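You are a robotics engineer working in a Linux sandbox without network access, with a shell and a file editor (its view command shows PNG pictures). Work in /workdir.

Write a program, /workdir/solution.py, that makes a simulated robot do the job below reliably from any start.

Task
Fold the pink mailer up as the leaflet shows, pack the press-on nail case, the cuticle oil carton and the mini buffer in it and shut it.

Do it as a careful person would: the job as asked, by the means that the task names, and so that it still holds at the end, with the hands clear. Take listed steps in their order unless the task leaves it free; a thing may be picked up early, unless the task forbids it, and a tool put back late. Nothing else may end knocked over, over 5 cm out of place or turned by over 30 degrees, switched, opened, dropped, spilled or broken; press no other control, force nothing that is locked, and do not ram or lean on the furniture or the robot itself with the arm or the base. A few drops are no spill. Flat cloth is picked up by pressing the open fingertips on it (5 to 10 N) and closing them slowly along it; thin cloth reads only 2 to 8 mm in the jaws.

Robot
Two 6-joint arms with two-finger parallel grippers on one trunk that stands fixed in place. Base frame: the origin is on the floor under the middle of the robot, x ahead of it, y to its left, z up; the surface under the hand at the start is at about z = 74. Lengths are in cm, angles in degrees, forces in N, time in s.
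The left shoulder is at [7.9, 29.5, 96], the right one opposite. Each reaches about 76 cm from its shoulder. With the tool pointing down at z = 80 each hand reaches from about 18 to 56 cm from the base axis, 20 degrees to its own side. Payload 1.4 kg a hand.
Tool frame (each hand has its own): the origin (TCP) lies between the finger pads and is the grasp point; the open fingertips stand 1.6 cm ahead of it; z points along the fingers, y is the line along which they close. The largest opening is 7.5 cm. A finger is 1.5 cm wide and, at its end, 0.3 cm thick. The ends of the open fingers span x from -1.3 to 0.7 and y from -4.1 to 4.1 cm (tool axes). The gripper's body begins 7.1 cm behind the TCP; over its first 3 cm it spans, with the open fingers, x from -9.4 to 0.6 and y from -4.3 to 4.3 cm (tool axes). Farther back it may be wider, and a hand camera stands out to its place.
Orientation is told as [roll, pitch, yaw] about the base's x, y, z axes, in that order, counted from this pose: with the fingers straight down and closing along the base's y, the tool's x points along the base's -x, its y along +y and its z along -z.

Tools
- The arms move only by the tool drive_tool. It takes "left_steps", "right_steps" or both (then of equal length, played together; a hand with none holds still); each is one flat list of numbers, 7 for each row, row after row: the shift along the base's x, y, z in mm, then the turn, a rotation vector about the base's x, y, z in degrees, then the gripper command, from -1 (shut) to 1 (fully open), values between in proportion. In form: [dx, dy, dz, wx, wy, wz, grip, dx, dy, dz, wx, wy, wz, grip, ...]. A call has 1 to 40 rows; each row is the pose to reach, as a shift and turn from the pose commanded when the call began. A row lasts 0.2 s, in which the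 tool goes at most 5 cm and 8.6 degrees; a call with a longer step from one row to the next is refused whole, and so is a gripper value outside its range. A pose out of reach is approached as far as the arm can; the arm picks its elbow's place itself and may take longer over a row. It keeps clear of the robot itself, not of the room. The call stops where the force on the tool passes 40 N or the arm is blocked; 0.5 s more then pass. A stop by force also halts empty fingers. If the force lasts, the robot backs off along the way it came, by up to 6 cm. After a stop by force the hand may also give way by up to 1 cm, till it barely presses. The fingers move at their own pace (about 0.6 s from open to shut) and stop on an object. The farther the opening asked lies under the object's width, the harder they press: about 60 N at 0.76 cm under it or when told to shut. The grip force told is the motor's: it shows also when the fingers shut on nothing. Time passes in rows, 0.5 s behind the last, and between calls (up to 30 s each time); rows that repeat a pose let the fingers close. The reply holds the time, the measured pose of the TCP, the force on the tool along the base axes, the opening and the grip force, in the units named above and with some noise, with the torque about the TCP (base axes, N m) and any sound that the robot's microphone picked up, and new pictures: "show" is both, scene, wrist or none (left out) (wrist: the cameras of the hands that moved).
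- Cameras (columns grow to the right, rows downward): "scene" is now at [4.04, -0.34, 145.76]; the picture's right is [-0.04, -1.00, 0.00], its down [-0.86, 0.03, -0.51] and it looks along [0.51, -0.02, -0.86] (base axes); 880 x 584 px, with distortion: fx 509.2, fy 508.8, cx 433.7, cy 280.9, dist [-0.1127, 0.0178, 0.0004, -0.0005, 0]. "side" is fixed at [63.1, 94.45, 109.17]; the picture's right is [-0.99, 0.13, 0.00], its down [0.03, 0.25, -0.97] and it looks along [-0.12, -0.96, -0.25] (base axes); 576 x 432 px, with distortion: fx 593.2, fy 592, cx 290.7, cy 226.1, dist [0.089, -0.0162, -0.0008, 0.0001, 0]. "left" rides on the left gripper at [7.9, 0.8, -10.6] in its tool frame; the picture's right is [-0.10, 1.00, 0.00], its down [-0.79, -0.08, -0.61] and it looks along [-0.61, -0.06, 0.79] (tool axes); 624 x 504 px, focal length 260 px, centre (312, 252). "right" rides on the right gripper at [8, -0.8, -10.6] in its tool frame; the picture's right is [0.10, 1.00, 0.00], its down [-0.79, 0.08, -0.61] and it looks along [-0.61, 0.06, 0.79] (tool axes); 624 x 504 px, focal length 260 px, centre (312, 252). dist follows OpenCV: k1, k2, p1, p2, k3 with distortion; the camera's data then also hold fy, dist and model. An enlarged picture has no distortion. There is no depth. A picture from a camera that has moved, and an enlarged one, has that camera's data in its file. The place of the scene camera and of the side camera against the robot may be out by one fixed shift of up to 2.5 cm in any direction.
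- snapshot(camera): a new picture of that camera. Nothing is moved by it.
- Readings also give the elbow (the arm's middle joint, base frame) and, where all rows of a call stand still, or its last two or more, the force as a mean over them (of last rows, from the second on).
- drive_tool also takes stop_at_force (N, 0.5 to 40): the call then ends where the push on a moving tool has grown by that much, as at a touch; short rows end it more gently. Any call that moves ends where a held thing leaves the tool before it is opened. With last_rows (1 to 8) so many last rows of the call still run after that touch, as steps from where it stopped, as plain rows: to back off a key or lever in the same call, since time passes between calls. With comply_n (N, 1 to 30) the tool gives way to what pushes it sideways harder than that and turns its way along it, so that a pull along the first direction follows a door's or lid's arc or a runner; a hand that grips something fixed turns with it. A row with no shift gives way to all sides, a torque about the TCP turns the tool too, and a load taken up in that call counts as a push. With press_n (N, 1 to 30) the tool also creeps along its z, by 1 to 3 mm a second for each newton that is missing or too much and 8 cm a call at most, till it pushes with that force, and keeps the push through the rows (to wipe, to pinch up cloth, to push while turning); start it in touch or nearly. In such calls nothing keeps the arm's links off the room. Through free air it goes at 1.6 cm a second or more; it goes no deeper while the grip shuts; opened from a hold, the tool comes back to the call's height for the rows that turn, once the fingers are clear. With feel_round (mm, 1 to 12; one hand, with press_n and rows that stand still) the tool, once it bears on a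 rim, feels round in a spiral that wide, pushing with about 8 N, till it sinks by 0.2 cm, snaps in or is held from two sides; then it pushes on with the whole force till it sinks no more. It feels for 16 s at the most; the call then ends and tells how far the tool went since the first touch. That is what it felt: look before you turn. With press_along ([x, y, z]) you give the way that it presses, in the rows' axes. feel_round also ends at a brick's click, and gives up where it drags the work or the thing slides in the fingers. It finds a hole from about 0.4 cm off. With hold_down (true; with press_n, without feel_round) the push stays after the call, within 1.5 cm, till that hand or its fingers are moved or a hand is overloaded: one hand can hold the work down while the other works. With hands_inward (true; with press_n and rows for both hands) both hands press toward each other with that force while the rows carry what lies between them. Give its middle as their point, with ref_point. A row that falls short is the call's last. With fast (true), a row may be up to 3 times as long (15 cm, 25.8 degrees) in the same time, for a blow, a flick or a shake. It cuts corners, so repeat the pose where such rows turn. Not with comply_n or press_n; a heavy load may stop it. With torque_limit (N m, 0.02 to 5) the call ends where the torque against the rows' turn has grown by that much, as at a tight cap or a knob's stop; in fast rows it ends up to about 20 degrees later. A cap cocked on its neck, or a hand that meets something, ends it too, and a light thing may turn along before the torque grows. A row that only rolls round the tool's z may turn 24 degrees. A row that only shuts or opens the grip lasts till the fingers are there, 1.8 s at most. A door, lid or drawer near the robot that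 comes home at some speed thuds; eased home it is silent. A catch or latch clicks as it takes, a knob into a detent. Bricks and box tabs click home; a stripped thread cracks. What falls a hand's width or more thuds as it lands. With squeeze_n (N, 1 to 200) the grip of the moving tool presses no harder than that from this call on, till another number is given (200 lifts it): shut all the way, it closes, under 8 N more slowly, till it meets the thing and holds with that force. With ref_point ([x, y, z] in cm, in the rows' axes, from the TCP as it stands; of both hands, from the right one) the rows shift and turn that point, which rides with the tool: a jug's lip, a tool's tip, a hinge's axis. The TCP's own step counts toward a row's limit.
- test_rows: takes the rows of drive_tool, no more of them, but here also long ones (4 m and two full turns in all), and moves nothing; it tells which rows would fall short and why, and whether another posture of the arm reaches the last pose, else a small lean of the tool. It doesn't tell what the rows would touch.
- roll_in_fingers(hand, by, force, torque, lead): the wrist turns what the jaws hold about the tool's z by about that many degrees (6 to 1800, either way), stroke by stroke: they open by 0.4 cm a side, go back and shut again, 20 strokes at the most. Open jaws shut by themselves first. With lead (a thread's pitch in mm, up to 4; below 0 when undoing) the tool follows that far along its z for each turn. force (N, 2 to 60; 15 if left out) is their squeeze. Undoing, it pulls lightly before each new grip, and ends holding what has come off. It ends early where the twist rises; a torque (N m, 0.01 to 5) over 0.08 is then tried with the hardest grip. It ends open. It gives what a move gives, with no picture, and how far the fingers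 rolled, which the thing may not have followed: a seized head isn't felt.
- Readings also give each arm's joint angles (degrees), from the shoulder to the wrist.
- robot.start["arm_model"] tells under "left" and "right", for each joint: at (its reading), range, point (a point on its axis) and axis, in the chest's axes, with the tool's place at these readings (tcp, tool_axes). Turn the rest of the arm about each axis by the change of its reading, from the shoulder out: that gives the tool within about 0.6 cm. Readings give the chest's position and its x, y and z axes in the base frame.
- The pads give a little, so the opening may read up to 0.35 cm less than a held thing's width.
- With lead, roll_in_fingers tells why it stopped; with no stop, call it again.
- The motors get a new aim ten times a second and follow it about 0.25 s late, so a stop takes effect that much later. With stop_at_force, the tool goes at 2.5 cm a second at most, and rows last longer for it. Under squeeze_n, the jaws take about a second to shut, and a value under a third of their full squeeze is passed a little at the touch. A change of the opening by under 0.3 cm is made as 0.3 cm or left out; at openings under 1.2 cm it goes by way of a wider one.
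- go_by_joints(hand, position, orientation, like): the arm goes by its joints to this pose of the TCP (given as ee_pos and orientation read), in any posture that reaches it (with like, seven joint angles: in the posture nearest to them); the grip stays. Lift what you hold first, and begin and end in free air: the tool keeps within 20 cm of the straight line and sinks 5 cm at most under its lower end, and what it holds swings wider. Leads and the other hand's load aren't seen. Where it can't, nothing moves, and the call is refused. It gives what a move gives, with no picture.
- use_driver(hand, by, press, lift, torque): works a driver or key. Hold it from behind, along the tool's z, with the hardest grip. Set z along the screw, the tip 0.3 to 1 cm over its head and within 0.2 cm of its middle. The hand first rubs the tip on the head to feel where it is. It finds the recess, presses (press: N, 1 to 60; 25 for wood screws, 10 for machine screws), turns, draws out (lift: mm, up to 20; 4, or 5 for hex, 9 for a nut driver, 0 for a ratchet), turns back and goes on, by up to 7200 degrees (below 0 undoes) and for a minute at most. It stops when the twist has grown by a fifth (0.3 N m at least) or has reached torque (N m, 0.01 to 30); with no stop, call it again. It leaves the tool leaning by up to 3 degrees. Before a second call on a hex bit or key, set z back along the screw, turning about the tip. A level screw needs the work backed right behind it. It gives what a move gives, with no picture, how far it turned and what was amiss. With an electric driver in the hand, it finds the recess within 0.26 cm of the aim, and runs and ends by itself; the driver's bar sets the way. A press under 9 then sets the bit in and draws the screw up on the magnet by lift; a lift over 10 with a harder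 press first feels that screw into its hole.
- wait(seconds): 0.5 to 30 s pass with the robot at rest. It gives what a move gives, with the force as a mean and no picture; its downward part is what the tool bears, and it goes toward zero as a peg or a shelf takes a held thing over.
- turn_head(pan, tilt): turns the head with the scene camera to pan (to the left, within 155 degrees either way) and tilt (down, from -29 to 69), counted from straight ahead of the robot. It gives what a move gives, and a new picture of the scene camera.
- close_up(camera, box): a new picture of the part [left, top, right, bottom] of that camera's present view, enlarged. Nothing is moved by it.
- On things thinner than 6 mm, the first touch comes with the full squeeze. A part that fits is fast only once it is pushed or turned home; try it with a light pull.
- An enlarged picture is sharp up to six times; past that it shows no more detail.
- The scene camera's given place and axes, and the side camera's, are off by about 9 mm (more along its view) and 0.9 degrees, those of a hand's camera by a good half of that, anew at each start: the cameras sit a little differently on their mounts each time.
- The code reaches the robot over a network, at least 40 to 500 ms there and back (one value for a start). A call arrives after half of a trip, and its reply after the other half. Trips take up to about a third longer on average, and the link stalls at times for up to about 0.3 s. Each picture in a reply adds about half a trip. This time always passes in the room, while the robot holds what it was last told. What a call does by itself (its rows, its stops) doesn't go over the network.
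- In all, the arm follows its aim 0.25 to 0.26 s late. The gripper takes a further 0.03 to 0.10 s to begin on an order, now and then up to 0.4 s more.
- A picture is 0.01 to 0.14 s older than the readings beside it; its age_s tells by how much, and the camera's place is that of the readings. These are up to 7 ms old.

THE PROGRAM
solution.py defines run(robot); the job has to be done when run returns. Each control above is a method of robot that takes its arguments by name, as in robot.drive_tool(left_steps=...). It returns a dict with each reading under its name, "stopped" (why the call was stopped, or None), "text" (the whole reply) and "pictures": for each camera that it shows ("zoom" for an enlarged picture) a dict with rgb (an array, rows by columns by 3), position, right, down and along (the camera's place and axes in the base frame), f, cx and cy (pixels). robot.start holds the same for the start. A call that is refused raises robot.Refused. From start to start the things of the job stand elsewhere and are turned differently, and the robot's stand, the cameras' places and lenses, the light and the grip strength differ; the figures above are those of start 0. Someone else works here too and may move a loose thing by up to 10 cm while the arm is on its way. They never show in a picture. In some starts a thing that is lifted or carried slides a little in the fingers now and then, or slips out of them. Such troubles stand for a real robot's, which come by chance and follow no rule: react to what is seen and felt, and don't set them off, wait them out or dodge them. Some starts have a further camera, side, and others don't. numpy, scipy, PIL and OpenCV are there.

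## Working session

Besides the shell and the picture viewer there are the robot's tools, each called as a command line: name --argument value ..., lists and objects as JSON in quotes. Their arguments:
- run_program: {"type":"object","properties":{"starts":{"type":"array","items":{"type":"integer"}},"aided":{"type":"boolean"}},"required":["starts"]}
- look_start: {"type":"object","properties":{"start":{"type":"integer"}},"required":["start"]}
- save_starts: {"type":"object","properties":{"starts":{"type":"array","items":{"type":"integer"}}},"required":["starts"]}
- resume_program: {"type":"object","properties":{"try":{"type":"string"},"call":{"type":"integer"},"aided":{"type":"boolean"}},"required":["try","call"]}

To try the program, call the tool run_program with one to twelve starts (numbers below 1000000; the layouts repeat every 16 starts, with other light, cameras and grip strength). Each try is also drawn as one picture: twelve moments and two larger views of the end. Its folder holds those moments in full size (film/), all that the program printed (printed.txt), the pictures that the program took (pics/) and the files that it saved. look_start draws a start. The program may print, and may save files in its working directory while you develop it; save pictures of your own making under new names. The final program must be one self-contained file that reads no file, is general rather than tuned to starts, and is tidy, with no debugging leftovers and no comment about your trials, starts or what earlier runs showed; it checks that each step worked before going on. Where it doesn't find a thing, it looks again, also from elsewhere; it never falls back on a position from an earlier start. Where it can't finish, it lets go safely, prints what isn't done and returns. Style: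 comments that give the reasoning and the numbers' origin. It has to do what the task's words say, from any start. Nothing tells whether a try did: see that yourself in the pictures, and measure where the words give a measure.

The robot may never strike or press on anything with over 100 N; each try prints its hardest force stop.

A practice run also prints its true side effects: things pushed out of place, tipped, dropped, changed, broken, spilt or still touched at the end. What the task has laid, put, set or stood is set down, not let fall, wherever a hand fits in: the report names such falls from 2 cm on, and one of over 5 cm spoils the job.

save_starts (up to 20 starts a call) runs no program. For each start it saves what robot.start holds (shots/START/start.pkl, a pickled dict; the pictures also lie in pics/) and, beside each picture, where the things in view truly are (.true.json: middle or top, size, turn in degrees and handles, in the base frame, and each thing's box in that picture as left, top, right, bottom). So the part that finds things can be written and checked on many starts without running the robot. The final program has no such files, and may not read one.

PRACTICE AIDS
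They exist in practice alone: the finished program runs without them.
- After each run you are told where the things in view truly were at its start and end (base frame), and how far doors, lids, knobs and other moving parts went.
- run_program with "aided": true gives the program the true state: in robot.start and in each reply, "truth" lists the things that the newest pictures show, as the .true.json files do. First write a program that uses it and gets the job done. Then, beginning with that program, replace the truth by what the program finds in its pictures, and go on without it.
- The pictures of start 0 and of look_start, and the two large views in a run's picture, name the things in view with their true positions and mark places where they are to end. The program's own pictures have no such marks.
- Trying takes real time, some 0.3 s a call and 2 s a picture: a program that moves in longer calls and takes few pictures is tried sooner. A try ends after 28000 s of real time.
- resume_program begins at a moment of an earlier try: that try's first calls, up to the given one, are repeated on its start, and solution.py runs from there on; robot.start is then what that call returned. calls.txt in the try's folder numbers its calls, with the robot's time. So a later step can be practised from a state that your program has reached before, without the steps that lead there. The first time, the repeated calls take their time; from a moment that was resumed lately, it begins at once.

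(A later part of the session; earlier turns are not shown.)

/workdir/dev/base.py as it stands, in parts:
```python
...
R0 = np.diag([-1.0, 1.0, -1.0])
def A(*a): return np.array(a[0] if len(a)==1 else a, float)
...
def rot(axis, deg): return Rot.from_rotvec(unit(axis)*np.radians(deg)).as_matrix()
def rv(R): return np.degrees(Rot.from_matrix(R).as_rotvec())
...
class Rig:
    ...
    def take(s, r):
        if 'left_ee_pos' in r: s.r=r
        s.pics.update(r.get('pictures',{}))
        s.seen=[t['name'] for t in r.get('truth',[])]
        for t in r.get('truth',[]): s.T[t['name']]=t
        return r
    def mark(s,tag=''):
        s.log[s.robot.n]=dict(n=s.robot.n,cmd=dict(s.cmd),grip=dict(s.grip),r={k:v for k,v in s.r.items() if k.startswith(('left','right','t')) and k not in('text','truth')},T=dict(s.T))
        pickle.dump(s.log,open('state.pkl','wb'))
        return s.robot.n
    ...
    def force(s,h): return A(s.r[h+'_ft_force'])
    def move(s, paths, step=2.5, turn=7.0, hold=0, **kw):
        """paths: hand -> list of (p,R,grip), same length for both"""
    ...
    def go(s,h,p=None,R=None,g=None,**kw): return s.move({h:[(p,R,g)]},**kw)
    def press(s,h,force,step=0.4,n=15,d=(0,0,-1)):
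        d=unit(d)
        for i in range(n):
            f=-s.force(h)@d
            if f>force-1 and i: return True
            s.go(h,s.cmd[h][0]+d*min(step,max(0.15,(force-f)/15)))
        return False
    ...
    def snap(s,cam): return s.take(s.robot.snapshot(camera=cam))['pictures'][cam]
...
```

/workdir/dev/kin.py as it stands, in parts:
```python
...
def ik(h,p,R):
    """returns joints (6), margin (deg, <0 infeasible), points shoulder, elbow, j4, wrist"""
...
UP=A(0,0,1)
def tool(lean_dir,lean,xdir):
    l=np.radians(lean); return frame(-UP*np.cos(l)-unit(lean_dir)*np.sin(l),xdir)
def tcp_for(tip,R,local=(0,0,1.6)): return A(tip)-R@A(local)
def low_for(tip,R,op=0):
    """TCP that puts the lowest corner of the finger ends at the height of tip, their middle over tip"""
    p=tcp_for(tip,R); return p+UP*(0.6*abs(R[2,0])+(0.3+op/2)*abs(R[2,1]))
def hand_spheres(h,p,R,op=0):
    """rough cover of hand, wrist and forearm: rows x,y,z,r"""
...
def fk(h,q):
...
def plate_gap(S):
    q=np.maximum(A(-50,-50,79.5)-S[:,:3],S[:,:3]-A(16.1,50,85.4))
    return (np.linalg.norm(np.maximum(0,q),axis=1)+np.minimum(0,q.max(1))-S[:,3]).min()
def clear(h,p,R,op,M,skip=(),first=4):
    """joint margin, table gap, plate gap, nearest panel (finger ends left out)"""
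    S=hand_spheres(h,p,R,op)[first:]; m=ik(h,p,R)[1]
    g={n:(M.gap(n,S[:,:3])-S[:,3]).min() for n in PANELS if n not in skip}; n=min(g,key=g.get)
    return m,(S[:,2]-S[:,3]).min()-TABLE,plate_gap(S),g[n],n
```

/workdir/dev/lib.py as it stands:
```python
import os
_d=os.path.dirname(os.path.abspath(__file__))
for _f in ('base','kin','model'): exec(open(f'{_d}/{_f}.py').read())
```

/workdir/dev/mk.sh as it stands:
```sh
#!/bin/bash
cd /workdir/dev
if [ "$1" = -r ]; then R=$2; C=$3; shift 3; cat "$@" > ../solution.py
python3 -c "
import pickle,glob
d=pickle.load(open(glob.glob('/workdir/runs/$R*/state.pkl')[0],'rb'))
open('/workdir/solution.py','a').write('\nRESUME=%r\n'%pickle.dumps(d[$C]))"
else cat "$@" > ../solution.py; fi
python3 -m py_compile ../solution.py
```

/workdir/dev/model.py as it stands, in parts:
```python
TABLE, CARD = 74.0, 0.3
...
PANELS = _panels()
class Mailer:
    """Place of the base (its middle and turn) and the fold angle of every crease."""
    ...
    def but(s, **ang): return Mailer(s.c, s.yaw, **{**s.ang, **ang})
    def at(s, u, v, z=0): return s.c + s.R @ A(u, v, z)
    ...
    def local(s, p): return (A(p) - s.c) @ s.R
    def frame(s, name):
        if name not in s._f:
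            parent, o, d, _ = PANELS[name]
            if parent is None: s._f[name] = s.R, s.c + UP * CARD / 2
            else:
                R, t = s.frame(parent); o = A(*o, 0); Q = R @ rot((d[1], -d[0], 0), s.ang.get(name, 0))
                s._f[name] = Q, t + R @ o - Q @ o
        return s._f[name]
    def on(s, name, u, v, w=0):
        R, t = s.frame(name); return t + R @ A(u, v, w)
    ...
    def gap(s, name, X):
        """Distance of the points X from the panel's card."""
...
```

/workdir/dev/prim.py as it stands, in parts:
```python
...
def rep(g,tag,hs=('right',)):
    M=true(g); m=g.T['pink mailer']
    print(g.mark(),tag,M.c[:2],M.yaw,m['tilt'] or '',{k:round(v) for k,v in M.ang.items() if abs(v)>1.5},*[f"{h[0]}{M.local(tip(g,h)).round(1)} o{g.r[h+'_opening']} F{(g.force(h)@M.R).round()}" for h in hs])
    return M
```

resume_program --try "027_start12" --call 120 --aided true

```text
start 12: the program ran to its end; ended at 365 s after 25 calls; force stops 0; side effects: nail mailer is still touched; nail mailer left side is still touched; picture: runs/029_start12/film.png
truly, at the start (base frame, cm): pink mailer middle [37.9, -7.5, 74.1], turned -111.0 degrees; press-on nail case middle [72.3, 16.5, 75.2], turned -54.0 degrees; pink mailer inside top [38.2, -7.6, 74.3], turned -111.0 degrees; cuticle oil carton middle [66.5, 12.3, 75.2], turned -54.0 degrees; mini buffer middle [61.9, 9.1, 75.2], turned -54.0 degrees; pink mailer front wall middle [29.5, -4.2, 74.1], turned to 0.0 degrees (shut 90.0, open 0.0); pink mailer right front ear middle [25.2, -15.5, 74.1], turned to -0.0 degrees (shut 90.0, open 0.0); pink mailer right outer wall middle [33.2, -19.6, 74.1], turned to -0.0 degrees (shut 90.0, open 0.0); pink mailer right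 wall top middle [31.9, -22.8, 74.1], turned to 0.0 degrees (shut 90.0, open 0.0); pink mailer left front ear middle [33.9, 7.1, 74.1], turned to -0.0 degrees (shut 90.0, open 0.0); pink mailer left inner wall middle [45.1, 11.1, 74.1], turned to 0.0 degrees (shut 90.0, open 0.0); pink mailer back wall middle [46.3, -10.7, 74.1], turned to -0.0 degrees (shut 90.0, open 0.0); pink mailer left wall top middle [43.8, 7.9, 74.1], turned to 0.0 degrees (shut 90.0, open 0.0); pink mailer right back ear middle [41.8, -22.0, 74.1], turned to 0.0 degrees (shut 90.0, open 0.0); pink mailer right inner wall middle [30.7, -26.0, 74.1], turned to 0.0 degrees (shut 90.0, open 0.0); pink mailer left outer wall middle [42.6, 4.7, 74.1], turned to -0.0 degrees (shut 90.0, open 0.0)
truly, at the end (base frame, cm): pink mailer middle [45.8, -12.4, 74.3], turned -106.0 degrees; press-on nail case middle [73.2, 16.8, 75.2], turned -55.0 degrees; pink mailer inside top [46.2, -12.5, 74.4], turned -106.0 degrees; cuticle oil carton middle [67.4, 12.7, 75.2], turned -55.0 degrees; mini buffer middle [62.8, 9.5, 75.2], turned -55.0 degrees; pink mailer right front ear middle [34.9, -21.5, 76.9], turned to -31.9 degrees (shut 90.0, open 0.0); pink mailer left outer wall middle [49.3, 0.1, 74.1], turned to 0.6 degrees (shut 90.0, open 0.0); pink mailer left wall top middle [50.2, 3.5, 74.2], turned to 1.1 degrees (shut 90.0, open 0.0); pink mailer left front ear middle [42.6, 1.1, 77.0], turned to -1.2 degrees (shut 90.0, open 0.0); pink mailer left back ear middle [57.6, -3.1, 74.3], turned to 1.4 degrees (shut 90.0, open 0.0); pink mailer left inner wall middle [51.1, 6.8, 74.3], turned to 1.1 degrees (shut 90.0, open 0.0); pink mailer right outer wall middle [42.3, -24.9, 74.4], turned to -0.0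 degrees (shut 90.0, open 0.0); pink mailer right wall top middle [41.4, -28.3, 74.4], turned to 0.6 degrees (shut 90.0, open 0.0); pink mailer front wall middle [39.3, -10.6, 77.3], turned to 75.0 degrees (shut 90.0, open 0.0); pink mailer back wall middle [54.5, -14.8, 74.3], turned to 1.2 degrees (shut 90.0, open 0.0); pink mailer right inner wall middle [40.5, -31.6, 74.5], turned to 0.4 degrees (shut 90.0, open 0.0)
truly, parts that move: pink mailer front wall turns from 90 (shut) to 0 (open) degrees: 0 at the start, 0 to 78.5 on the way, 75 at the end; pink mailer right front ear turns from 90 (shut) to 0 (open) degrees: -0 at the start, -64.5 to -0 on the way, -31.9 at the end; pink mailer right outer wall turns from 90 (shut) to 0 (open) degrees: -0 at the start, -0 to -0 on the way, -0 at the end; pink mailer right wall top turns from 90 (shut) to 0 (open) degrees: 0 at the start, 0 to 0.6 on the way, 0.6 at the end; pink mailer left front ear turns from 90 (shut) to 0 (open) degrees: -0 at the start, -1.2 to -0 on the way, -1.2 at the end; pink mailer left inner wall turns from 90 (shut) to 0 (open) degrees: 0 at the start, 0 to 1.1 on the way, 1.1 at the end; pink mailer back wall turns from 90 (shut) to 0 (open) degrees: -0 at the start, -0 to 1.2 on the way, 1.2 at the end; pink mailer left wall top turns from 90 (shut) to 0 (open) degrees: 0 at the start, 0 to 1.1 on the way, 1.1 at the end
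121 start [ 44.9 -11.2] -108.0  {'front': 78} l[-27.4 -13.1   7.3] o3.99 F[-0.  7. -2.] r[ 6.2 -6.   7.1] o3.96 F[-1.  7. -0.]
(array([ 36.53,  65.58,  53.97,  44.94,  70.15, -50.74]), np.float64(25.14540059325742))
137 held [ 44.9 -11.2] -108.0  {'front': 78} l[-7.2  2.   1.3] o7.46 F[ -4. -10.  16.]
[np.float64(35.0), np.float64(32.0), np.float64(32.0), np.float64(36.0), np.float64(6.0), np.float64(-48.0)]
139 pinched [ 44.9 -11.2] -109.0  {'front': 78, 'fearR': -4} r[12.8 -6.4  1.7] o0.2 F[-0. -0.  2.]
140 ear -15 [ 44.9 -11.2] -109.0  {'front': 78, 'fearR': -15} r[12.7 -7.   1.6] o0.2 F[-2.  2.  6.]
[-0.56, 0.16, 0.09]
141 ear -30 [ 45.2 -11.4] -108.0  {'front': 78, 'fearR': -30} r[12.3 -8.1  1.4] o0.2 F[-3.  4.  6.]
[-0.54, 0.35, 0.16]
142 ear -45 [ 45.7 -12. ] -106.0 1 {'front': 76, 'fearR': -48} r[11.6 -9.   1.5] o0.2 F[0. 3. 7.]
[-0.4, 0.29, 0.28]
143 ear -60 [ 45.8 -12.4] -105.0 2 {'front': 75, 'fearR': -64, 'outerL': 2, 'bearL': 2} r[10.7 -9.4  1.6] o0.23 F[2. 4. 6.]
[-0.5, 0.28, 0.24]
145 open [ 45.8 -12.4] -106.0 1 {'front': 75, 'fearR': -32} r[11.6 -9.8  1.2] o5.02 F[ 2. -1.  2.]
```

```bash
cd /workdir/dev
cat > t.py <<'E'
from lib import *
def pose(M,name,beta,flip,pt):
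    Rw,t=M.frame(name); b=np.radians(beta)
    z=-Rw@A(np.cos(b),np.sin(b),0); R=frame(z,Rw@A(-np.sin(b),np.cos(b),0)*flip)
    return tcp_for(M.on(name,*pt),R),R
for c,yaw in (((34.6,-12.1),-148),((42,-20),-148),((38,-18),-130),((40,-20),-110),((38,-20),-90)):
  M=Mailer(c,yaw); print(c,yaw)
  for name,pt in (('bearR',(12,8.3)),('wingR',(10.3,15.5))):
   for flip in (1,-1):
    for beta in (35,50):
        out=[]
        for th,om in ((0,80),(40,80),(80,70),(90,0),(100,-50),(130,-70),(165,-75)):
            N=M.but(back=th,**{name:om}); p,R=pose(N,name,beta,flip,pt)
            r=clear('right',p,R,0.3,N,(name,)); out.append('%4d/%4.1f/%4.1f'%(r[0],min(r[1],r[2]),r[3]))
        print(name[0],'%2d'%flip,beta,' '.join(out))
E
python3 t.py
```

```text
(34.6, -12.1) -148
b  1 35  -15/ 6.5/ 6.5   20/ 2.9/ 6.5   26/-3.0/ 0.7  -53/-5.2/-0.8   32/ 0.5/ 5.0   27/ 6.3/ 6.3   18/ 1.9/ 6.4
b  1 50  -32/ 3.3/ 3.1    7/ 4.7/ 3.1   21/-1.0/ 3.3  -27/-2.1/ 1.3   25/ 3.4/ 2.3   22/ 7.1/ 3.0   13/ 1.5/ 3.1
b -1 35   44/ 2.6/ 2.3   30/ 5.5/ 2.3   20/-2.4/ 1.9  -11/-1.3/-0.9   21/ 4.3/ 0.8   21/ 5.3/ 1.9   24/ 1.7/ 2.1
b -1 50   28/-0.3/-0.6   39/ 7.4/-0.6   21/-1.7/-0.8    0/-2.7/-1.5   21/ 7.0/-1.1   22/ 4.5/-0.8   32/ 1.3/-0.7
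w  1 35  -26/ 5.6/ 5.7    5/ 7.9/ 5.7   25/ 0.8/ 5.7  -72/-0.6/ 4.3   29/ 7.1/ 5.7   26/ 7.4/ 5.7    8/ 0.6/ 5.7
w  1 50  -39/ 2.4/ 3.2   -5/10.0/ 3.2   24/ 1.7/ 3.5  -33/-0.6/ 4.1   26/ 6.9/ 4.1   25/ 7.1/ 3.9   -8/-1.4/ 3.8
w -1 35   32/ 1.7/ 1.8   42/11.1/ 1.8   26/ 0.5/ 1.9   -1/-1.9/ 2.3   27/ 8.4/ 2.0   26/ 7.1/ 1.9   36/-1.3/ 1.8
w -1 50   13/-1.2/-1.1   46/11.3/-1.1   31/ 4.5/-0.9   12/ 1.7/ 0.1   28/ 9.3/-0.6   31/ 5.5/-0.9   47/-1.1/-1.0
(42, -20) -148
b  1 35  -29/ 6.5/ 6.5   -3/ 7.8/ 6.5    2/ 1.0/ 0.7   -5/-1.2/-0.8   44/ 0.5/ 5.0   52/ 6.3/ 6.3   28/ 7.5/ 6.4
b  1 50  -41/ 3.3/ 3.1  -13/ 8.4/ 3.1   -2/ 3.9/ 3.3   -6/ 1.8/ 1.3   52/ 3.4/ 2.3   42/ 7.9/ 3.0   23/ 6.9/ 3.1
b -1 35   24/ 2.6/ 2.3   48/ 8.4/ 2.3   17/ 4.7/ 1.9   11/ 1.8/-0.9    3/ 4.3/ 0.8    4/ 8.0/ 1.9   20/ 5.5/ 2.1
b -1 50    3/-0.3/-0.6   49/ 7.4/-0.6   27/ 5.7/-0.8   20/ 4.7/-1.5   18/ 7.0/-1.1   15/ 8.1/-0.8   26/ 3.1/-0.7
w  1 35  -35/ 5.6/ 5.7  -13/11.8/ 5.7   -4/ 7.9/ 5.7  -12/ 4.5/ 4.3   40/ 7.5/ 5.7   46/11.2/ 5.7   26/ 6.5/ 5.7
w  1 50  -45/ 2.4/ 3.2  -21/12.3/ 3.2   -7/ 8.7/ 3.5  -11/ 6.8/ 4.1   47/10.4/ 4.1   40/12.9/ 3.9   25/ 6.0/ 3.8
w -1 35    6/ 1.7/ 1.8   51/12.3/ 1.8   26/ 7.0/ 1.9   17/ 5.5/ 2.3   10/11.3/ 2.0   16/12.5/ 1.9   28/ 6.1/ 1.8
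w -1 50  -24/-1.2/-1.1   34/11.3/-1.1   38/ 9.4/-0.9   29/ 6.9/ 0.1   23/14.0/-0.6   27/11.3/-0.9   34/ 4.1/-1.0
(38, -18) -130
b  1 35  -43/ 6.5/ 6.5  -23/ 7.8/ 6.5  -23/-0.0/ 0.7   26/-1.2/-0.8   28/ 0.5/ 5.0   49/ 6.3/ 6.3   26/ 5.8/ 6.4
b  1 50  -52/ 3.3/ 3.1  -31/ 8.4/ 3.1  -26/ 3.9/ 3.3   19/ 1.8/ 1.3   43/ 3.4/ 2.3   46/ 7.9/ 3.0   16/ 4.8/ 3.1
b -1 35   13/ 2.6/ 2.3   50/ 8.4/ 2.3    9/ 1.7/ 1.9   24/ 1.8/-0.9  -16/ 4.3/ 0.8  -15/ 8.0/ 1.9    0/ 5.5/ 2.1
b -1 50  -10/-0.3/-0.6   45/ 7.4/-0.6   22/ 2.9/-0.8   28/ 5.9/-1.5   -1/ 7.0/-1.1   -3/ 8.1/-0.8    8/ 3.1/-0.7
w  1 35  -46/ 5.6/ 5.7  -30/11.8/ 5.7  -28/ 6.4/ 5.7   19/ 6.0/ 4.3   23/ 7.5/ 5.7   46/11.2/ 5.7   18/ 1.7/ 5.7
w  1 50  -54/ 2.4/ 3.2  -36/12.3/ 3.2  -29/ 7.1/ 3.5   13/ 8.1/ 4.1   34/10.4/ 4.1   41/12.1/ 3.9   12/-0.1/ 3.8
w -1 35  -17/ 1.7/ 1.8   49/12.3/ 1.8   19/ 4.3/ 1.9   28/ 8.5/ 2.3  -11/11.3/ 2.0   -5/10.3/ 1.9   13/ 1.3/ 1.8
w -1 50  -39/-1.2/-1.1   29/11.3/-1.1   34/ 7.4/-0.9   35/ 9.5/ 0.1    3/14.0/-0.6    7/ 8.2/-0.9   15/ 1.1/-1.0
(40, -20) -110
b  1 35  -59/ 6.5/ 6.5  -52/ 7.8/ 6.5  -61/ 1.0/ 0.7   35/-1.2/-0.8  -10/ 0.5/ 5.0   29/ 6.3/ 6.3   44/ 7.5/ 6.4
b  1 50  -60/ 3.3/ 3.1  -55/ 8.4/ 3.1  -59/ 3.9/ 3.3   40/ 1.8/ 1.3   15/ 3.4/ 2.3   50/ 7.9/ 3.0   28/ 6.9/ 3.1
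b -1 35  -20/ 2.6/ 2.3   52/ 8.4/ 2.3   20/ 4.7/ 1.9   18/ 1.8/-0.9  -33/ 4.3/ 0.8  -39/ 8.0/ 1.9  -35/ 5.5/ 2.1
b -1 50  -54/-0.3/-0.6   29/ 7.4/-0.6   35/ 7.3/-0.8   29/ 5.9/-1.5  -22/ 7.0/-1.1  -31/ 8.1/-0.8  -30/ 3.1/-0.7
w  1 35  -59/ 5.6/ 5.7  -53/11.8/ 5.7  -61/ 7.9/ 5.7   34/ 6.0/ 4.3   -8/ 7.5/ 5.7   29/11.2/ 5.7   28/ 4.0/ 5.7
w  1 50  -63/ 2.4/ 3.2  -56/12.3/ 3.2  -60/10.8/ 3.5   37/ 9.0/ 4.1   10/10.4/ 4.1   47/12.9/ 3.9   14/ 2.0/ 3.8
w -1 35  -75/ 1.7/ 1.8   36/12.3/ 1.8   30/ 9.4/ 1.9   23/ 9.0/ 2.3  -31/11.3/ 2.0  -35/12.9/ 1.9  -25/ 4.7/ 1.8
w -1 50 -112/-1.2/-1.1    7/11.3/-1.1   47/11.9/-0.9   33/13.1/ 0.1  -19/14.0/-0.6  -26/11.8/-0.9  -17/ 3.1/-1.0
(38, -20) -90
b  1 35  -53/ 6.5/ 6.5  -50/ 7.8/ 6.5  -36/ 1.0/ 0.7   16/-1.2/-0.8  -35/ 0.5/ 1.8   16/ 6.3/ 6.3   53/ 7.5/ 6.4
b  1 50  -52/ 3.3/ 3.1  -50/ 8.4/ 3.1  -34/ 3.9/ 3.3   31/ 1.8/ 1.3  -10/ 3.4/ 2.3   41/ 7.9/ 3.0   35/ 6.9/ 3.1
b -1 35  -40/ 2.6/ 2.3   46/ 8.4/ 2.3   28/ 4.7/ 1.9   -5/ 1.8/-0.9  -45/ 4.3/ 0.8  -57/ 8.0/ 1.9  -60/ 5.5/ 2.1
b -1 50  -76/-0.3/-0.6   22/ 7.4/-0.6   43/ 7.3/-0.8    8/ 5.9/-1.5  -37/ 7.0/-1.1  -52/ 8.1/-0.8  -55/ 3.1/-0.7
w  1 35  -54/ 5.6/ 5.7  -53/11.8/ 5.7  -40/ 7.9/ 5.7   12/ 6.0/ 4.3  -33/ 7.5/ 5.5   19/11.2/ 5.7   35/ 4.9/ 5.7
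w  1 50  -86/ 2.4/ 3.2  -52/12.3/ 3.2  -37/10.8/ 3.5   23/ 9.0/ 4.1   -7/10.4/ 4.1   39/12.9/ 3.9   19/ 2.5/ 3.8
w -1 35  -98/ 1.7/ 1.8   29/12.3/ 1.8   37/11.7/ 1.9   -2/ 9.0/ 2.3  -44/11.3/ 2.0  -56/12.9/ 1.9  -60/ 6.2/ 1.8
w -1 50 -134/-1.2/-1.1   -9/11.3/-1.1   53/14.2/-0.9   11/13.1/ 0.1  -36/14.0/-0.6  -50/13.1/-0.9  -54/ 3.7/-1.0
```

```bash
cd /workdir/dev
cat > t.py <<'E'
from lib import *
def pose(M,name,beta,flip,pt):
    Rw,t=M.frame(name); b=np.radians(beta)
    z=-Rw@A(np.cos(b),np.sin(b),0); R=frame(z,Rw@A(-np.sin(b),np.cos(b),0)*flip)
    return tcp_for(M.on(name,*pt),R),R
for c,yaw in (((34.6,-12.1),-148),((26,-19),-150),((42,-20),-148),((36,-15),-130),((44,-22),-130),((38,-18),-110),((38,-20),-90)):
  M=Mailer(c,yaw); print(c,yaw)
  for name,pt in (('wingR',(11,18.0)),):
   for flip in (1,-1):
    for beta in (0,25):
        out=[]
        for th,ps,om in ((0,0,50),(0,0,70),(45,20,70),(90,45,70),(130,60,70),(165,65,70),(90,40,50)):
            N=M.but(back=th,lid=ps-th,**{name:om}); p,R=pose(N,name,beta,flip,pt)
            r=clear('right',p,R,0.3,N,(name,)); out.append('%4d/%4.1f/%4.1f'%(r[0],min(r[1],r[2]),r[3]))
        print('%2d %2d'%(flip,beta),' '.join(out))
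E
python3 t.py
```

```text
(34.6, -12.1) -148
 1  0  -13/ 4.7/ 4.7   -7/ 6.5/ 6.3    5/ 6.5/ 6.4   20/ 2.4/ 6.6   29/-1.2/ 5.7   29/-5.3/ 1.7   -5/ 1.2/ 5.3
 1 25  -46/ 4.4/ 6.9  -29/ 6.2/ 6.9  -13/ 9.0/ 6.9   16/ 5.0/ 6.9   27/ 0.1/ 6.9   31/-2.4/ 6.4   -8/ 2.5/ 6.9
-1  0   28/ 4.7/ 7.2   40/ 6.5/ 7.2   26/ 7.9/ 7.2   20/ 2.7/ 7.2    4/-2.2/ 7.2  -14/-1.6/ 4.8    0/ 0.6/ 7.2
-1 25   42/ 2.2/ 4.6   46/ 3.8/ 4.4   46/12.5/ 4.4   30/ 8.7/ 4.4   27/ 3.7/ 4.4   24/-0.6/ 4.4   18/ 6.2/ 4.6
(26, -19) -150
 1  0  -57/-2.7/ 4.7  -33/-0.1/ 6.3  -14/ 0.0/ 6.4    6/-1.7/ 6.6   24/-4.3/ 5.7   35/-5.8/ 1.7   -6/-2.8/ 5.3
 1 25  -44/-1.9/ 6.9  -53/ 1.6/ 6.9  -41/ 3.4/ 6.9    8/ 2.8/ 6.9   13/-0.7/ 6.9   18/-4.0/ 6.4  -57/ 1.4/ 6.9
-1  0   28/-1.2/ 7.2   30/ 2.2/ 7.2   14/ 4.1/ 7.2    7/ 1.9/ 7.2  -33/-3.0/ 7.2  -45/-3.0/ 4.8   -6/ 0.6/ 7.2
-1 25   42/ 0.6/ 4.6   42/ 3.8/ 4.4   36/ 5.9/ 4.4   17/ 5.5/ 4.4   13/ 3.5/ 4.4    0/-0.6/ 4.4   14/ 3.9/ 4.6
(42, -20) -148
 1  0  -25/ 4.7/ 4.7  -20/ 6.5/ 6.3  -14/10.6/ 6.4   -2/ 9.7/ 6.6   13/ 3.6/ 5.7   21/-0.1/ 1.7  -19/ 6.8/ 5.3
 1 25  -53/ 4.4/ 6.9  -38/ 6.2/ 6.9  -27/12.9/ 6.9  -10/11.0/ 6.9    6/ 6.6/ 6.9   16/ 5.0/ 6.4  -33/ 8.8/ 6.9
-1  0   51/ 4.7/ 7.2   62/ 6.5/ 7.2   46/12.7/ 7.2   24/ 8.9/ 7.2   15/ 5.2/ 7.2   15/ 3.9/ 4.8   12/ 6.1/ 7.2
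-1 25   33/ 2.2/ 4.6   24/ 3.8/ 4.4   44/12.5/ 4.4   43/12.9/ 4.4   28/ 7.1/ 4.4   22/ 3.8/ 4.4   37/ 9.7/ 4.6
(36, -15) -130
 1  0  -38/ 4.7/ 4.7  -31/ 6.5/ 6.3  -25/10.6/ 6.4  -14/ 6.3/ 6.6    1/ 0.5/ 5.7    7/-3.9/ 1.7  -31/ 5.5/ 5.3
 1 25  -58/ 4.4/ 6.9  -47/ 6.2/ 6.9  -39/12.9/ 6.9  -23/ 8.4/ 6.9   -4/ 2.3/ 6.9    5/-0.1/ 6.4  -49/ 7.4/ 6.9
-1  0   49/ 4.7/ 7.2   59/ 6.5/ 7.2   45/12.3/ 7.2   17/ 4.9/ 7.2    3/-0.6/ 7.2    0/-1.6/ 4.8   11/ 3.5/ 7.2
-1 25   23/ 2.2/ 4.6   18/ 3.8/ 4.4   41/12.5/ 4.4   40/10.5/ 4.4   21/ 3.9/ 4.4   12/-0.6/ 4.4   39/ 8.6/ 4.6
(44, -22) -130
 1  0  -45/ 4.7/ 4.7  -39/ 6.5/ 6.3  -36/10.6/ 6.4  -34/ 9.7/ 6.6  -33/ 4.5/ 5.7  -32/-0.4/ 1.7  -43/ 8.6/ 5.3
 1 25  -54/ 4.4/ 6.9  -53/ 6.2/ 6.9  -47/12.9/ 6.9  -39/14.2/ 6.9  -32/10.1/ 6.9  -28/ 6.7/ 6.4  -61/12.8/ 6.9
-1  0   48/ 4.7/ 7.2   39/ 6.5/ 7.2   66/12.7/ 7.2   33/12.3/ 7.2   10/ 7.4/ 7.2    2/ 3.9/ 4.8   33/11.1/ 7.2
-1 25  -32/ 2.2/ 4.6  -39/ 3.8/ 4.4   22/12.5/ 4.4   61/16.4/ 4.4   34/ 9.3/ 4.4   22/ 5.7/ 4.4   56/14.9/ 4.6
(38, -18) -110
 1  0  -61/ 4.7/ 4.7  -52/ 6.5/ 6.3  -50/10.6/ 6.4  -48/ 9.7/ 6.6  -48/ 2.4/ 5.7  -64/-2.9/ 1.7  -61/ 8.6/ 5.3
 1 25  -42/ 4.4/ 6.9  -60/ 6.2/ 6.9  -60/12.9/ 6.9  -56/14.2/ 6.9  -52/ 7.7/ 6.9  -49/ 4.6/ 6.4  -43/12.8/ 6.9
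-1  0   37/ 4.7/ 7.2   34/ 6.5/ 7.2   63/12.7/ 7.2   30/ 9.8/ 7.2    3/ 3.8/ 7.2   -6/ 1.5/ 4.8   37/10.4/ 7.2
-1 25  -46/ 2.2/ 4.6  -44/ 3.8/ 4.4   18/12.5/ 4.4   59/15.0/ 4.4   29/ 6.7/ 4.4   16/ 2.1/ 4.4   49/14.9/ 4.6
(38, -20) -90
 1  0  -43/ 4.7/ 4.7  -54/ 6.5/ 6.3  -53/10.6/ 6.4  -51/ 9.7/ 6.6  -51/ 4.9/ 5.7  -50/-0.4/ 1.7  -34/ 8.6/ 5.3
 1 25  -47/ 4.4/ 6.9  -47/ 6.2/ 6.9  -45/12.9/ 6.9  -42/14.2/ 6.9  -39/10.7/ 6.9  -37/ 6.7/ 6.4  -19/12.8/ 6.9
-1  0  -26/ 4.7/ 7.2  -12/ 6.5/ 7.2   48/12.7/ 7.2   45/13.3/ 7.2   16/ 8.1/ 7.2    5/ 3.9/ 4.8   38/12.0/ 7.2
-1 25 -105/ 2.2/ 4.6  -93/ 3.8/ 4.4  -16/12.5/ 4.4   48/16.4/ 4.4   42/10.7/ 4.4   28/ 6.6/ 4.4   26/14.9/ 4.6
```

```bash
cd /workdir/dev; cat > prim.py <<'E'
SHORT={'fw':'front','bw':'back','lfe':'fearL','rfe':'fearR','lbe':'bearL','rbe':'bearR','low':'outerL','row':'outerR','lwt':'topL','rwt':'topR','liw':'innerL','riw':'innerR','l':'lid','llw':'wingL','rlw':'wingR','tf':'tuck'}
def true(g):
    m=g.T['pink mailer']
    a={SHORT[''.join(w[0] for w in n.split()[2:])]:t['now'] for n,t in g.T.items() if 'now' in t and n.startswith('pink mailer')}
    return Mailer(m['centre'],m['yaw'],**a)
def tip(g,h):
    p,R=g.pose(h); return p+R[:,2]*1.6
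def rep(g,tag,hs=('right',)):
    M=true(g); m=g.T['pink mailer']
    ang={k:round(v) for k,v in M.ang.items()}; old=getattr(g,'old',{}); g.old={**old,**{k:v for k,v in ang.items() if abs(v-old.get(k,0))>1}}
    print(g.mark(),tag,M.c[:2],M.yaw,m['tilt'] or '',' '.join(f'{k}={v}' for k,v in ang.items() if abs(v-old.get(k,0))>1),*[f"{h[0]}{M.local(tip(g,h)).round(1)} o{g.r[h+'_opening']} F{(g.force(h)@M.R).round()}" for h in hs])
    return M
def og(o): return float(np.clip(o/3.75-1,-1,1))
OTHER={'left':'right','right':'left'}
def room(g,h,p,R,op,M):
    S=hand_spheres(h,p,R,op); o=OTHER[h]; O=hand_spheres(o,*g.pose(o),g.r[o+'_opening'])
    d=[(S[:,2]-S[:,3]).min()-TABLE,plate_gap(S),(np.linalg.norm(S[:,None,:3]-O[:,:3],axis=2)-S[:,3:]-O[:,3]).min()-1]
    return min(d+[(M.gap(n,S[:,:3])-S[:,3]).min() for n in PANELS])
def travel(g,h,p,R,op,M,**kw):
    """to a pose through free air"""
    p0,Ra=g.cmd[h]; o=max(op,g.r[h+'_opening']); best=None
    for rise in (0,3,6,10,14,18,24):
      for back in ((0,) if rise==0 else (0,1)):
        top=min(p0[2],p[2])+rise
        def lifted(p,R):
            q=p-back*R[:,2]*min(rise,5); return A(q[0],q[1],max(q[2],top))
        a,b=lifted(p0,Ra),lifted(p,R); (qa,ma,_),(qb,mb,_)=ik(h,a,Ra),ik(h,b,R)
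        n=int(max(np.abs(qb-qa).max()/6,np.linalg.norm(b-a)/3))+1
        path=[(p0+(a-p0)*k,Ra) for k in (.5,1)]+[fk(h,qa+(qb-qa)*k/n) for k in range(1,n)]+[(b+(p-b)*k,R) for k in (0,.5)]
        if min(ma,mb)<1 and rise: continue
        c=min(room(g,h,*w,o,M) for w in path)
        if best is None or c>best[0]+0.3: best=c,path
      if best[0]>1.5: break
    if best[0]<0.5: print('travel clearance',round(best[0],1))
    return g.move({h:[(*w,og(op)) for w in best[1]]+[(p,R,og(op))]},step=3.5,turn=8,**kw)
def settle(g,h,p,R,tol=0.15,n=3):
    for i in range(n):
        q,Q=g.pose(h); e=p-q; w=rv(R@Q.T)
        if np.linalg.norm(e)<tol and np.linalg.norm(w)<1.5: break
        g.go(h,g.cmd[h][0]+e,Rot.from_rotvec(np.radians(w)*0.7).as_matrix()@g.cmd[h][1])
def hold(g,h,M,u,v,R,op=7.5,F=20):
    p=low_for(M.at(u,v,CARD),R,op)
    travel(g,h,p+UP*1.5,R,op,M,squeeze_n=200); settle(g,h,p+UP*0.8,R,0.3,1)
    g.press(h,F)
def leave(g,h,M,d=6):
    p,R=g.pose(h); g.go(h,p-R[:,2]*d*0.5+UP*d*0.5,R)
def park(g,h,M):
    travel(g,h,A(14,58 if h=='left' else -58,103),rot(UP,45 if h=='left' else -45)@R0,7.5,M)
def lift_edge(g,h,M,edge,out,R,deg=45,sq=16,F=20,gap=0.6):
    """edge: point on the table under the panel's edge; out: outward direction; R: level tool, closing along out"""
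    s=np.sign(R[:,1]@out); ax=np.cross(out,UP); R=rot(ax,-4)@R
    p=edge+out*gap-R@A(0,s*3.75,1.6)+UP*0.6*abs(R[2,0])
    travel(g,h,p+UP*2,R,7.5,M,squeeze_n=200); g.go(h,p+UP); settle(g,h,p+UP*0.8,R,0.15,2)
    g.press(h,F)
    T0=A(g.r[h+'_ft_torque'])@ax; log=[]
    for i in range(20):
        p,R=g.cmd[h]; c=p+R@A(0,s*3.9,1.6); Q=rot(ax,0.75)
        g.go(h,c+Q@(p-c),Q@R)
        T=A(g.r[h+'_ft_torque'])@ax; log.append(float(T.round(2)))
        if T<T0-0.4: break
    print('level',round(T0,2),log)
    g.go(h,None,None,og(7.5-gap-0.8),hold=2); rep(g,'closed',(h,))
    g.go(h,None,None,-1,squeeze_n=sq)
    p0,Ra=g.cmd[h]; c=p0+Ra@A(0,-s*(g.r[h+'_opening']/2+.15),1.6)
    g.move({h:[(c+rot(ax,a)@(p0-c),rot(ax,a)@Ra,-1) for a in np.arange(3,deg+1,3)]}); rep(g,'rolled',(h,))
    g.go(h,g.pose(h)[0]+UP*0.3,None,1,hold=1); g.go(h,g.cmd[h][0]+UP*4)
def grip_pose(M,name,pt,beta,flip):
    """tool in the panel's plane, tips at pt, coming from beyond the free edge and turned by beta along the crease"""
    Q,t=M.frame(name); d=A(*PANELS[name][2],0); e=np.cross(UP,d); b=np.radians(beta)
    R=frame(-Q@(d*np.cos(b)+e*np.sin(b)),Q@(e*np.cos(b)-d*np.sin(b))*flip)
    return tcp_for(M.on(name,*pt),R),R
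E
cat > e2.py <<'E'
def run(robot):
    g=Rig(robot); g.snap('scene'); M=rep(g,'start',())
    park(g,'left',M)
    h='right'; R=frame(-UP,-M.u)
    hold(g,h,M,0,0,R,F=15); M=rep(g,'held')
    p,R=g.cmd[h]; Q=rot(UP,8)
    g.go(h,p+A(2.5,-1,0),Q@R,step=0.5,turn=2,hold=1); M=rep(g,'dragged')
    leave(g,h,M); g.snap('scene'); M=rep(g,'left')
    lift_edge(g,h,M,M.at(14,19.2),M.u,frame(-UP,-M.v)); park(g,h,M); g.snap('scene'); M=rep(g,'lifted')
E
./mk.sh base.py kin.py model.py prim.py e2.py
```

```text
(no output)
```

run_program --starts '[13]' --aided true

```text
start 13: the program ran to its end; ended at 60 s after 43 calls; force stops 0; side effects: none; picture: runs/030_start13/film.png
truly, at the start (base frame, cm): pink mailer middle [34.6, -12.1, 74.1], turned -148.0 degrees; press-on nail case middle [62.6, 8.4, 75.2], turned -180.0 degrees; pink mailer inside top [34.9, -12.4, 74.3], turned -148.0 degrees; cuticle oil carton middle [62.6, 15.6, 75.2], turned -180.0 degrees; mini buffer middle [62.6, 21.2, 75.2], turned -180.0 degrees; pink mailer front wall middle [29.8, -4.5, 74.1], turned to 0.0 degrees (shut 90.0, open 0.0); pink mailer right outer wall middle [23.6, -19.0, 74.1], turned to -0.0 degrees (shut 90.0, open 0.0); pink mailer back wall middle [39.5, -19.8, 74.1], turned to -0.0 degrees (shut 90.0, open 0.0); pink mailer right front ear middle [19.6, -11.0, 74.1], turned to -0.0 degrees (shut 90.0, open 0.0); pink mailer right wall top middle [20.7, -20.9, 74.1], turned to 0.0 degrees (shut 90.0, open 0.0); pink mailer left front ear middle [40.1, 1.9, 74.1], turned to -0.0 degrees (shut 90.0, open 0.0); pink mailer right back ear middle [29.2, -26.1, 74.1], turned to 0.0 degrees (shut 90.0, open 0.0); pink mailer right inner wall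 middle [17.8, -22.7, 74.1], turned to 0.0 degrees (shut 90.0, open 0.0); pink mailer left outer wall middle [45.6, -5.2, 74.1], turned to -0.0 degrees (shut 90.0, open 0.0); pink mailer left back ear middle [49.7, -13.2, 74.1], turned to 0.0 degrees (shut 90.0, open 0.0); pink mailer lid middle [44.2, -27.3, 74.1], turned to -0.0 degrees (shut 90.0, open 0.0)
truly, at the end (base frame, cm): pink mailer middle [34.7, -12.3, 74.2], turned -148.0 degrees; press-on nail case middle [62.6, 8.4, 75.2], turned -180.0 degrees; pink mailer inside top [34.9, -12.6, 74.3], turned -148.0 degrees; cuticle oil carton middle [62.6, 15.6, 75.2], turned -180.0 degrees; mini buffer middle [62.6, 21.2, 75.2], turned -180.0 degrees; pink mailer right lid wing middle [35.0, -33.4, 74.3], turned to 4.0 degrees (shut 90.0, open 0.0); pink mailer right back ear middle [29.2, -26.3, 74.2], turned to 0.1 degrees (shut 90.0, open 0.0); pink mailer right inner wall middle [17.8, -22.9, 74.2], turned to -0.0 degrees (shut 90.0, open 0.0)
truly, parts that move: pink mailer front wall turns from 90 (shut) to 0 (open) degrees: 0 at the start, 0 to 0 on the way, 0 at the end; pink mailer right outer wall turns from 90 (shut) to 0 (open) degrees: -0 at the start, -0 to -0 on the way, 0 at the end; pink mailer back wall turns from 90 (shut) to 0 (open) degrees: -0 at the start, -0 to -0 on the way, -0 at the end; pink mailer right front ear turns from 90 (shut) to 0 (open) degrees: -0 at the start, -0 to -0 on the way, 0 at the end; pink mailer right wall top turns from 90 (shut) to 0 (open) degrees: 0 at the start, 0 to 0 on the way, -0 at the end; pink mailer left front ear turns from 90 (shut) to 0 (open) degrees: -0 at the start, -0 to -0 on the way, -0 at the end; pink mailer right back ear turns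 from 90 (shut) to 0 (open) degrees: 0 at the start, 0 to 0.1 on the way, 0.1 at the end; pink mailer right inner wall turns from 90 (shut) to 0 (open) degrees: 0 at the start, 0 to 0 on the way, -0 at the end
1 start [ 34.6 -12.1] -148.0  
   >> right hand out of reach, approached as far as the arm can: row 28 (row 28: joint 6 at its end (1 is at the shoulder); short by 0.5 cm and 4.0 degrees)
   >> right hand out of reach, approached as far as the arm can: row 1 (row 1: joint 6 at its end (1 is at the shoulder); short by 1.1 cm and 6.0 degrees)
19 held [ 34.6 -12.1] -148.0   r[-1.5  3.9  2.3] o7.5 F[1. 1. 4.]
   >> right hand out of reach, approached as far as the arm can: row 1 (row 1: joint 6 at its end (1 is at the shoulder); short by 0.4 cm and 1.0 degrees)
20 dragged [ 34.6 -12.1] -148.0   r[-1.6  3.9  2.3] o7.5 F[-1.  1.  2.]
22 left [ 34.6 -12.1] -148.0   r[-1.   4.   6.8] o7.5 F[ 0.  1. -3.]
level -0.1 [-0.58]
37 closed [ 34.6 -12.2] -148.0   r[11.2 18.5 -0.1] o6.26 F[ 7. -2. 21.]
39 rolled [ 34.7 -12.3] -148.0  wingR=4 r[10.1 18.3  0.7] o2.36 F[ 7. -4.  2.]
43 lifted [ 34.7 -12.3] -148.0   r[42.6 28.3 26.4] o7.46 F[1. 7. 3.]
```

```bash
cd /workdir/dev; cat > e2.py <<'E'
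def run(robot):
    g=Rig(robot); g.snap('scene'); M=rep(g,'start',())
    h='right'; out=M.u; R=frame(-UP,-M.v); s=np.sign(R[:,1]@out); ax=np.cross(out,UP)
    def st(t):
        p,Q=g.pose(h); o=g.r[h+'_opening']
        print(t,'tilt %.1f'%(rv(Q@R.T)@ax),'outer',M.local(p+Q@A(0,s*o/2,1.6)),'inner',M.local(p+Q@A(0,-s*o/2,1.6)),'F',(g.force(h)@M.R).round(),'T %.2f'%(A(g.r[h+'_ft_torque'])@ax),g.r['t'])
    for lean in (-8,6):
        R1=rot(ax,lean)@R; p=M.at(14.6,19.2)-R1@A(0,s*3.75,1.6)+UP*max(0,lean*0.13+0.3)
        travel(g,h,p+UP*2,R1,7.5,M,squeeze_n=200); g.go(h,p+UP); settle(g,h,p+UP*0.8,R1,0.15,2); st('over')
        g.go(h,hold=9,press_n=25); st('press')
        for i in range(3):
            g.cmd[h]=g.pose(h) if 0 else g.cmd[h]
            r=g.go(h,hold=9,press_n=25,comply_n=3,show='wrist' if i==2 else 'none'); st('comply')
        print(r['text'][-600:] if lean<0 else '')
        g.take(g.robot.drive_tool(right_steps=[0,0,25,0,0,0,1,0,0,50,0,0,0,1])); g.cmd[h]=g.pose(h); st('up')
E
./mk.sh -r 030 22 base.py kin.py model.py prim.py e2.py
```

```text
(no output)
```

resume_program --try "030_start13" --call 22 --aided true

```text
start 13: the program ran to its end; ended at 62 s after 19 calls; force stops 0; side effects: nail mailer lid is still touched; picture: runs/031_start13/film.png
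truly, at the start (base frame, cm): pink mailer middle [34.6, -12.1, 74.1], turned -148.0 degrees; press-on nail case middle [62.6, 8.4, 75.2], turned -180.0 degrees; pink mailer inside top [34.9, -12.4, 74.3], turned -148.0 degrees; cuticle oil carton middle [62.6, 15.6, 75.2], turned -180.0 degrees; mini buffer middle [62.6, 21.2, 75.2], turned -180.0 degrees; pink mailer front wall middle [29.8, -4.5, 74.1], turned to 0.0 degrees (shut 90.0, open 0.0); pink mailer right outer wall middle [23.6, -19.0, 74.1], turned to -0.0 degrees (shut 90.0, open 0.0); pink mailer back wall middle [39.5, -19.8, 74.1], turned to -0.0 degrees (shut 90.0, open 0.0); pink mailer right front ear middle [19.6, -11.0, 74.1], turned to -0.0 degrees (shut 90.0, open 0.0); pink mailer right wall top middle [20.7, -20.9, 74.1], turned to 0.0 degrees (shut 90.0, open 0.0); pink mailer left front ear middle [40.1, 1.9, 74.1], turned to -0.0 degrees (shut 90.0, open 0.0); pink mailer right back ear middle [29.2, -26.1, 74.1], turned to 0.0 degrees (shut 90.0, open 0.0); pink mailer right inner wall middle [17.8, -22.7, 74.1], turned to 0.0 degrees (shut 90.0, open 0.0); pink mailer left outer wall middle [45.6, -5.2, 74.1], turned to -0.0 degrees (shut 90.0, open 0.0); pink mailer left back ear middle [49.7, -13.2, 74.1], turned to 0.0 degrees (shut 90.0, open 0.0); pink mailer lid middle [44.2, -27.3, 74.1], turned to -0.0 degrees (shut 90.0, open 0.0)
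truly, at the end (base frame, cm): pink mailer middle [34.6, -12.1, 74.2], turned -148.0 degrees; press-on nail case middle [62.6, 8.4, 75.2], turned -180.0 degrees; pink mailer inside top [34.9, -12.4, 74.3], turned -148.0 degrees; cuticle oil carton middle [62.6, 15.6, 75.2], turned -180.0 degrees; mini buffer middle [62.6, 21.2, 75.2], turned -180.0 degrees; pink mailer right lid wing middle [34.9, -33.2, 74.2], turned to 0.1 degrees (shut 90.0, open 0.0); pink mailer right back ear middle [29.2, -26.1, 74.2], turned to 0.0 degrees (shut 90.0, open 0.0); pink mailer lid middle [44.2, -27.3, 74.1], turned to 0.0 degrees (shut 90.0, open 0.0); pink mailer tuck flap middle [48.8, -34.5, 74.2], turned to 0.1 degrees (shut 90.0, open 0.0); pink mailer back wall middle [39.5, -19.8, 74.2], turned to -0.0 degrees (shut 90.0, open 0.0); pink mailer right outer wall middle [23.7, -19.0, 74.2], turned to 0.0 degrees (shut 90.0, open 0.0); pink mailer right wall top middle [20.7, -20.9, 74.2], turned to -0.0 degrees (shut 90.0, open 0.0); pink mailer right inner wall middle [17.8, -22.7, 74.2], turned to -0.0 degrees (shut 90.0, open 0.0); pink mailer left lid wing middle [53.6, -21.4, 74.2], turned to 0.0 degrees (shut 90.0, open 0.0); pink mailer left back ear middle [49.7, -13.2, 74.2], turned to -0.0 degrees (shut 90.0, open 0.0); pink mailer right front ear middle [19.6, -11.0, 74.2], turned to 0.0 degrees (shut 90.0, open 0.0)
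truly, parts that move: pink mailer front wall turns from 90 (shut) to 0 (open) degrees: 0 at the start, 0 to 0 on the way, 0 at the end; pink mailer right outer wall turns from 90 (shut) to 0 (open) degrees: -0 at the start, -0 to -0 on the way, 0 at the end; pink mailer back wall turns from 90 (shut) to 0 (open) degrees: -0 at the start, -0 to -0 on the way, -0 at the end; pink mailer right front ear turns from 90 (shut) to 0 (open) degrees: -0 at the start, -0 to -0 on the way, 0 at the end; pink mailer right wall top turns from 90 (shut) to 0 (open) degrees: 0 at the start, 0 to 0 on the way, -0 at the end; pink mailer left front ear turns from 90 (shut) to 0 (open) degrees: -0 at the start, -0 to -0 on the way, -0 at the end; pink mailer right back ear turns from 90 (shut) to 0 (open) degrees: 0 at the start, 0 to 0 on the way, 0 at the end; pink mailer right inner wall turns from 90 (shut) to 0 (open) degrees: 0 at the start, 0 to 0 on the way, -0 at the end
23 start [ 34.6 -12.1] -148.0  
over tilt -8.5 outer [14.58 19.24  0.72] inner [ 7.16 19.29  1.83] F [ 4. -2.  1.] T -0.03 35.0
press tilt -6.3 outer [14.85 18.68 -0.27] inner [ 7.4  18.83  0.55] F [ 6.  0. 26.] T 1.05 37.5
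comply tilt -2.9 outer [14.82 18.71 -0.36] inner [ 7.38 18.86  0.01] F [ 7.  1. 25.] T -0.48 40.1
comply tilt -3.0 outer [14.83 18.72 -0.37] inner [ 7.38 18.86  0.02] F [ 4.  3. 26.] T -0.06 42.7
comply tilt -3.0 outer [14.83 18.72 -0.37] inner [ 7.38 18.86  0.02] F [ 5.  3. 27.] T -0.03 45.3
8, 0.0, 79.6, 87.0, 89.6, -25.2]
left_elbow: [8.89, 38.2, 121.5]
right_ee_pos: [35.1, -34.02, 75.42]
right_orientation: [3.0, 2.4, -59.0]
right_ft_force: [-2.7, -4.7, 26.8]
right_mean force: [-2.35, -4.06, 26.99]
right_ft_torque: [0.03, -0.02, -0.1]
right_opening: 7.46
right_grasp_force: 0.1
right_joint angles: [-15.9, 31.6, 0.0, 121.8, 26.2, 86.2, 43.2]
right_elbow: [21.18, -34.29, 118.51]
right joints allow a turn about the tool's z of: [70.0, -170.0]
chest position: [-0.03, 0.02, 96.0]
chest axes: [[1.0, 0.0, 0.0004], [0.0, 1.0, -0.0002], [-0.0004, 0.0002, 1.0]]
head pan, tilt: [-2.3, 61.3]
up tilt -4.2 outer [14.54 19.03  0.56] inner [ 7.06 19.17  1.11] F [-2.  4. -4.] T -0.06 46.3
over tilt 5.5 outer [14.41 19.32  1.75] inner [ 6.94 19.3   1.03] F [-0. -1.  1.] T -0.03 50.5
press tilt 4.0 outer [14.26 19.32  0.39] inner [ 6.82 19.27 -0.13] F [ 3. -2. 25.] T -0.63 53.1
comply tilt 0.1 outer [14.33 19.35 -0.07] inner [ 6.88 19.31 -0.08] F [ 3.  3. 27.] T -0.70 55.7
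comply tilt -2.6 outer [14.42 19.25 -0.43] inner [ 6.97 19.24 -0.1 ] F [ 0.  3. 27.] T 0.27 58.2
comply tilt -2.6 outer [14.45 19.21 -0.43] inner [ 7.01 19.21 -0.1 ] F [-0.  4. 27.] T 0.42 60.8

up tilt -2.2 outer [14.88 19.26  0.15] inner [ 7.39 19.29  0.44] F [-4.  5. -4.] T -0.15 61.8
```

```bash
cd /workdir/dev
python3 - <<'E'
s=open('prim.py').read()
a=s.index('def lift_edge'); b=s.index('def grip_pose')
s=s[:a]+'''def bear(g,h,F=25):
    """press both fingertips down; the wrist gives way till they share the load"""
    for i in range(4):
        R=g.pose(h)[1]; g.go(h,hold=11,press_n=F,press_along=[0,0,-1],comply_n=3)
        if i and np.linalg.norm(rv(g.pose(h)[1]@R.T))<0.7: break
    g.cmd[h]=g.pose(h)
def unload(g,h,grip=None,up=6):
    g.go(h,g.cmd[h][0]+UP*up,None,grip,step=1.5); g.cmd[h]=g.pose(h)
def lift_edge(g,h,M,edge,out,R,deg=45,sq=16,F=25,gap=0.6,pics=False):
    """edge: point on the table under the panel's edge; out: outward direction; R: level tool, closing along out"""
    s=np.sign(R[:,1]@out); ax=np.cross(out,UP); R=rot(ax,-2.3)@R
    p=edge+out*gap-R@A(0,s*3.75,1.6)+UP*0.6*abs(R[2,0])
    travel(g,h,p+UP*2,R,7.5,M,squeeze_n=200); g.go(h,p+UP); settle(g,h,p+UP*0.8,R,0.15,2)
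    bear(g,h,F)
    g.go(h,None,None,-1,squeeze_n=sq,hold=4,show='wrist' if pics else 'none'); log=[g.r[h+'_opening']]
    p0,Ra=g.cmd[h]; c=p0+Ra@A(0,-s*(g.r[h+'_opening']/2+.15),1.6)
    for part in np.split(np.arange(3,deg+1,3),3):
        g.move({h:[(c+rot(ax,a)@(p0-c),rot(ax,a)@Ra,-1) for a in part]},show='wrist' if pics else 'none'); log+=[g.r[h+'_opening'],round(g.force(h)[2])]
    rep(g,f'rolled {log}',())
    unload(g,h,1,8)
'''+s[b:]
s=s.replace("""    g.press(h,F)
def leave""","""    bear(g,h,F)
def leave""")
open('prim.py','w').write(s)
E
cat > e2.py <<'E'
def run(robot):
    g=Rig(robot); g.snap('scene'); M=rep(g,'start',())
    h='right'
    lift_edge(g,h,M,M.at(14,19.2),M.u,frame(-UP,-M.v),pics=True); M=true(g)
    lift_edge(g,h,M,M.at(4.5,-12.2),-M.v,frame(-UP,M.u),pics=True); M=true(g)
    park(g,h,M); g.snap('scene'); M=rep(g,'lifted',())
    h='left'
    lift_edge(g,h,M,M.at(-22.85,0),-M.u,tool(-M.v,20,-M.v),pics=True); M=true(g)
    park(g,h,M); g.snap('scene'); M=rep(g,'lifted',())
E
./mk.sh -r 030 22 base.py kin.py model.py prim.py e2.py
```

```text
(no output)
```

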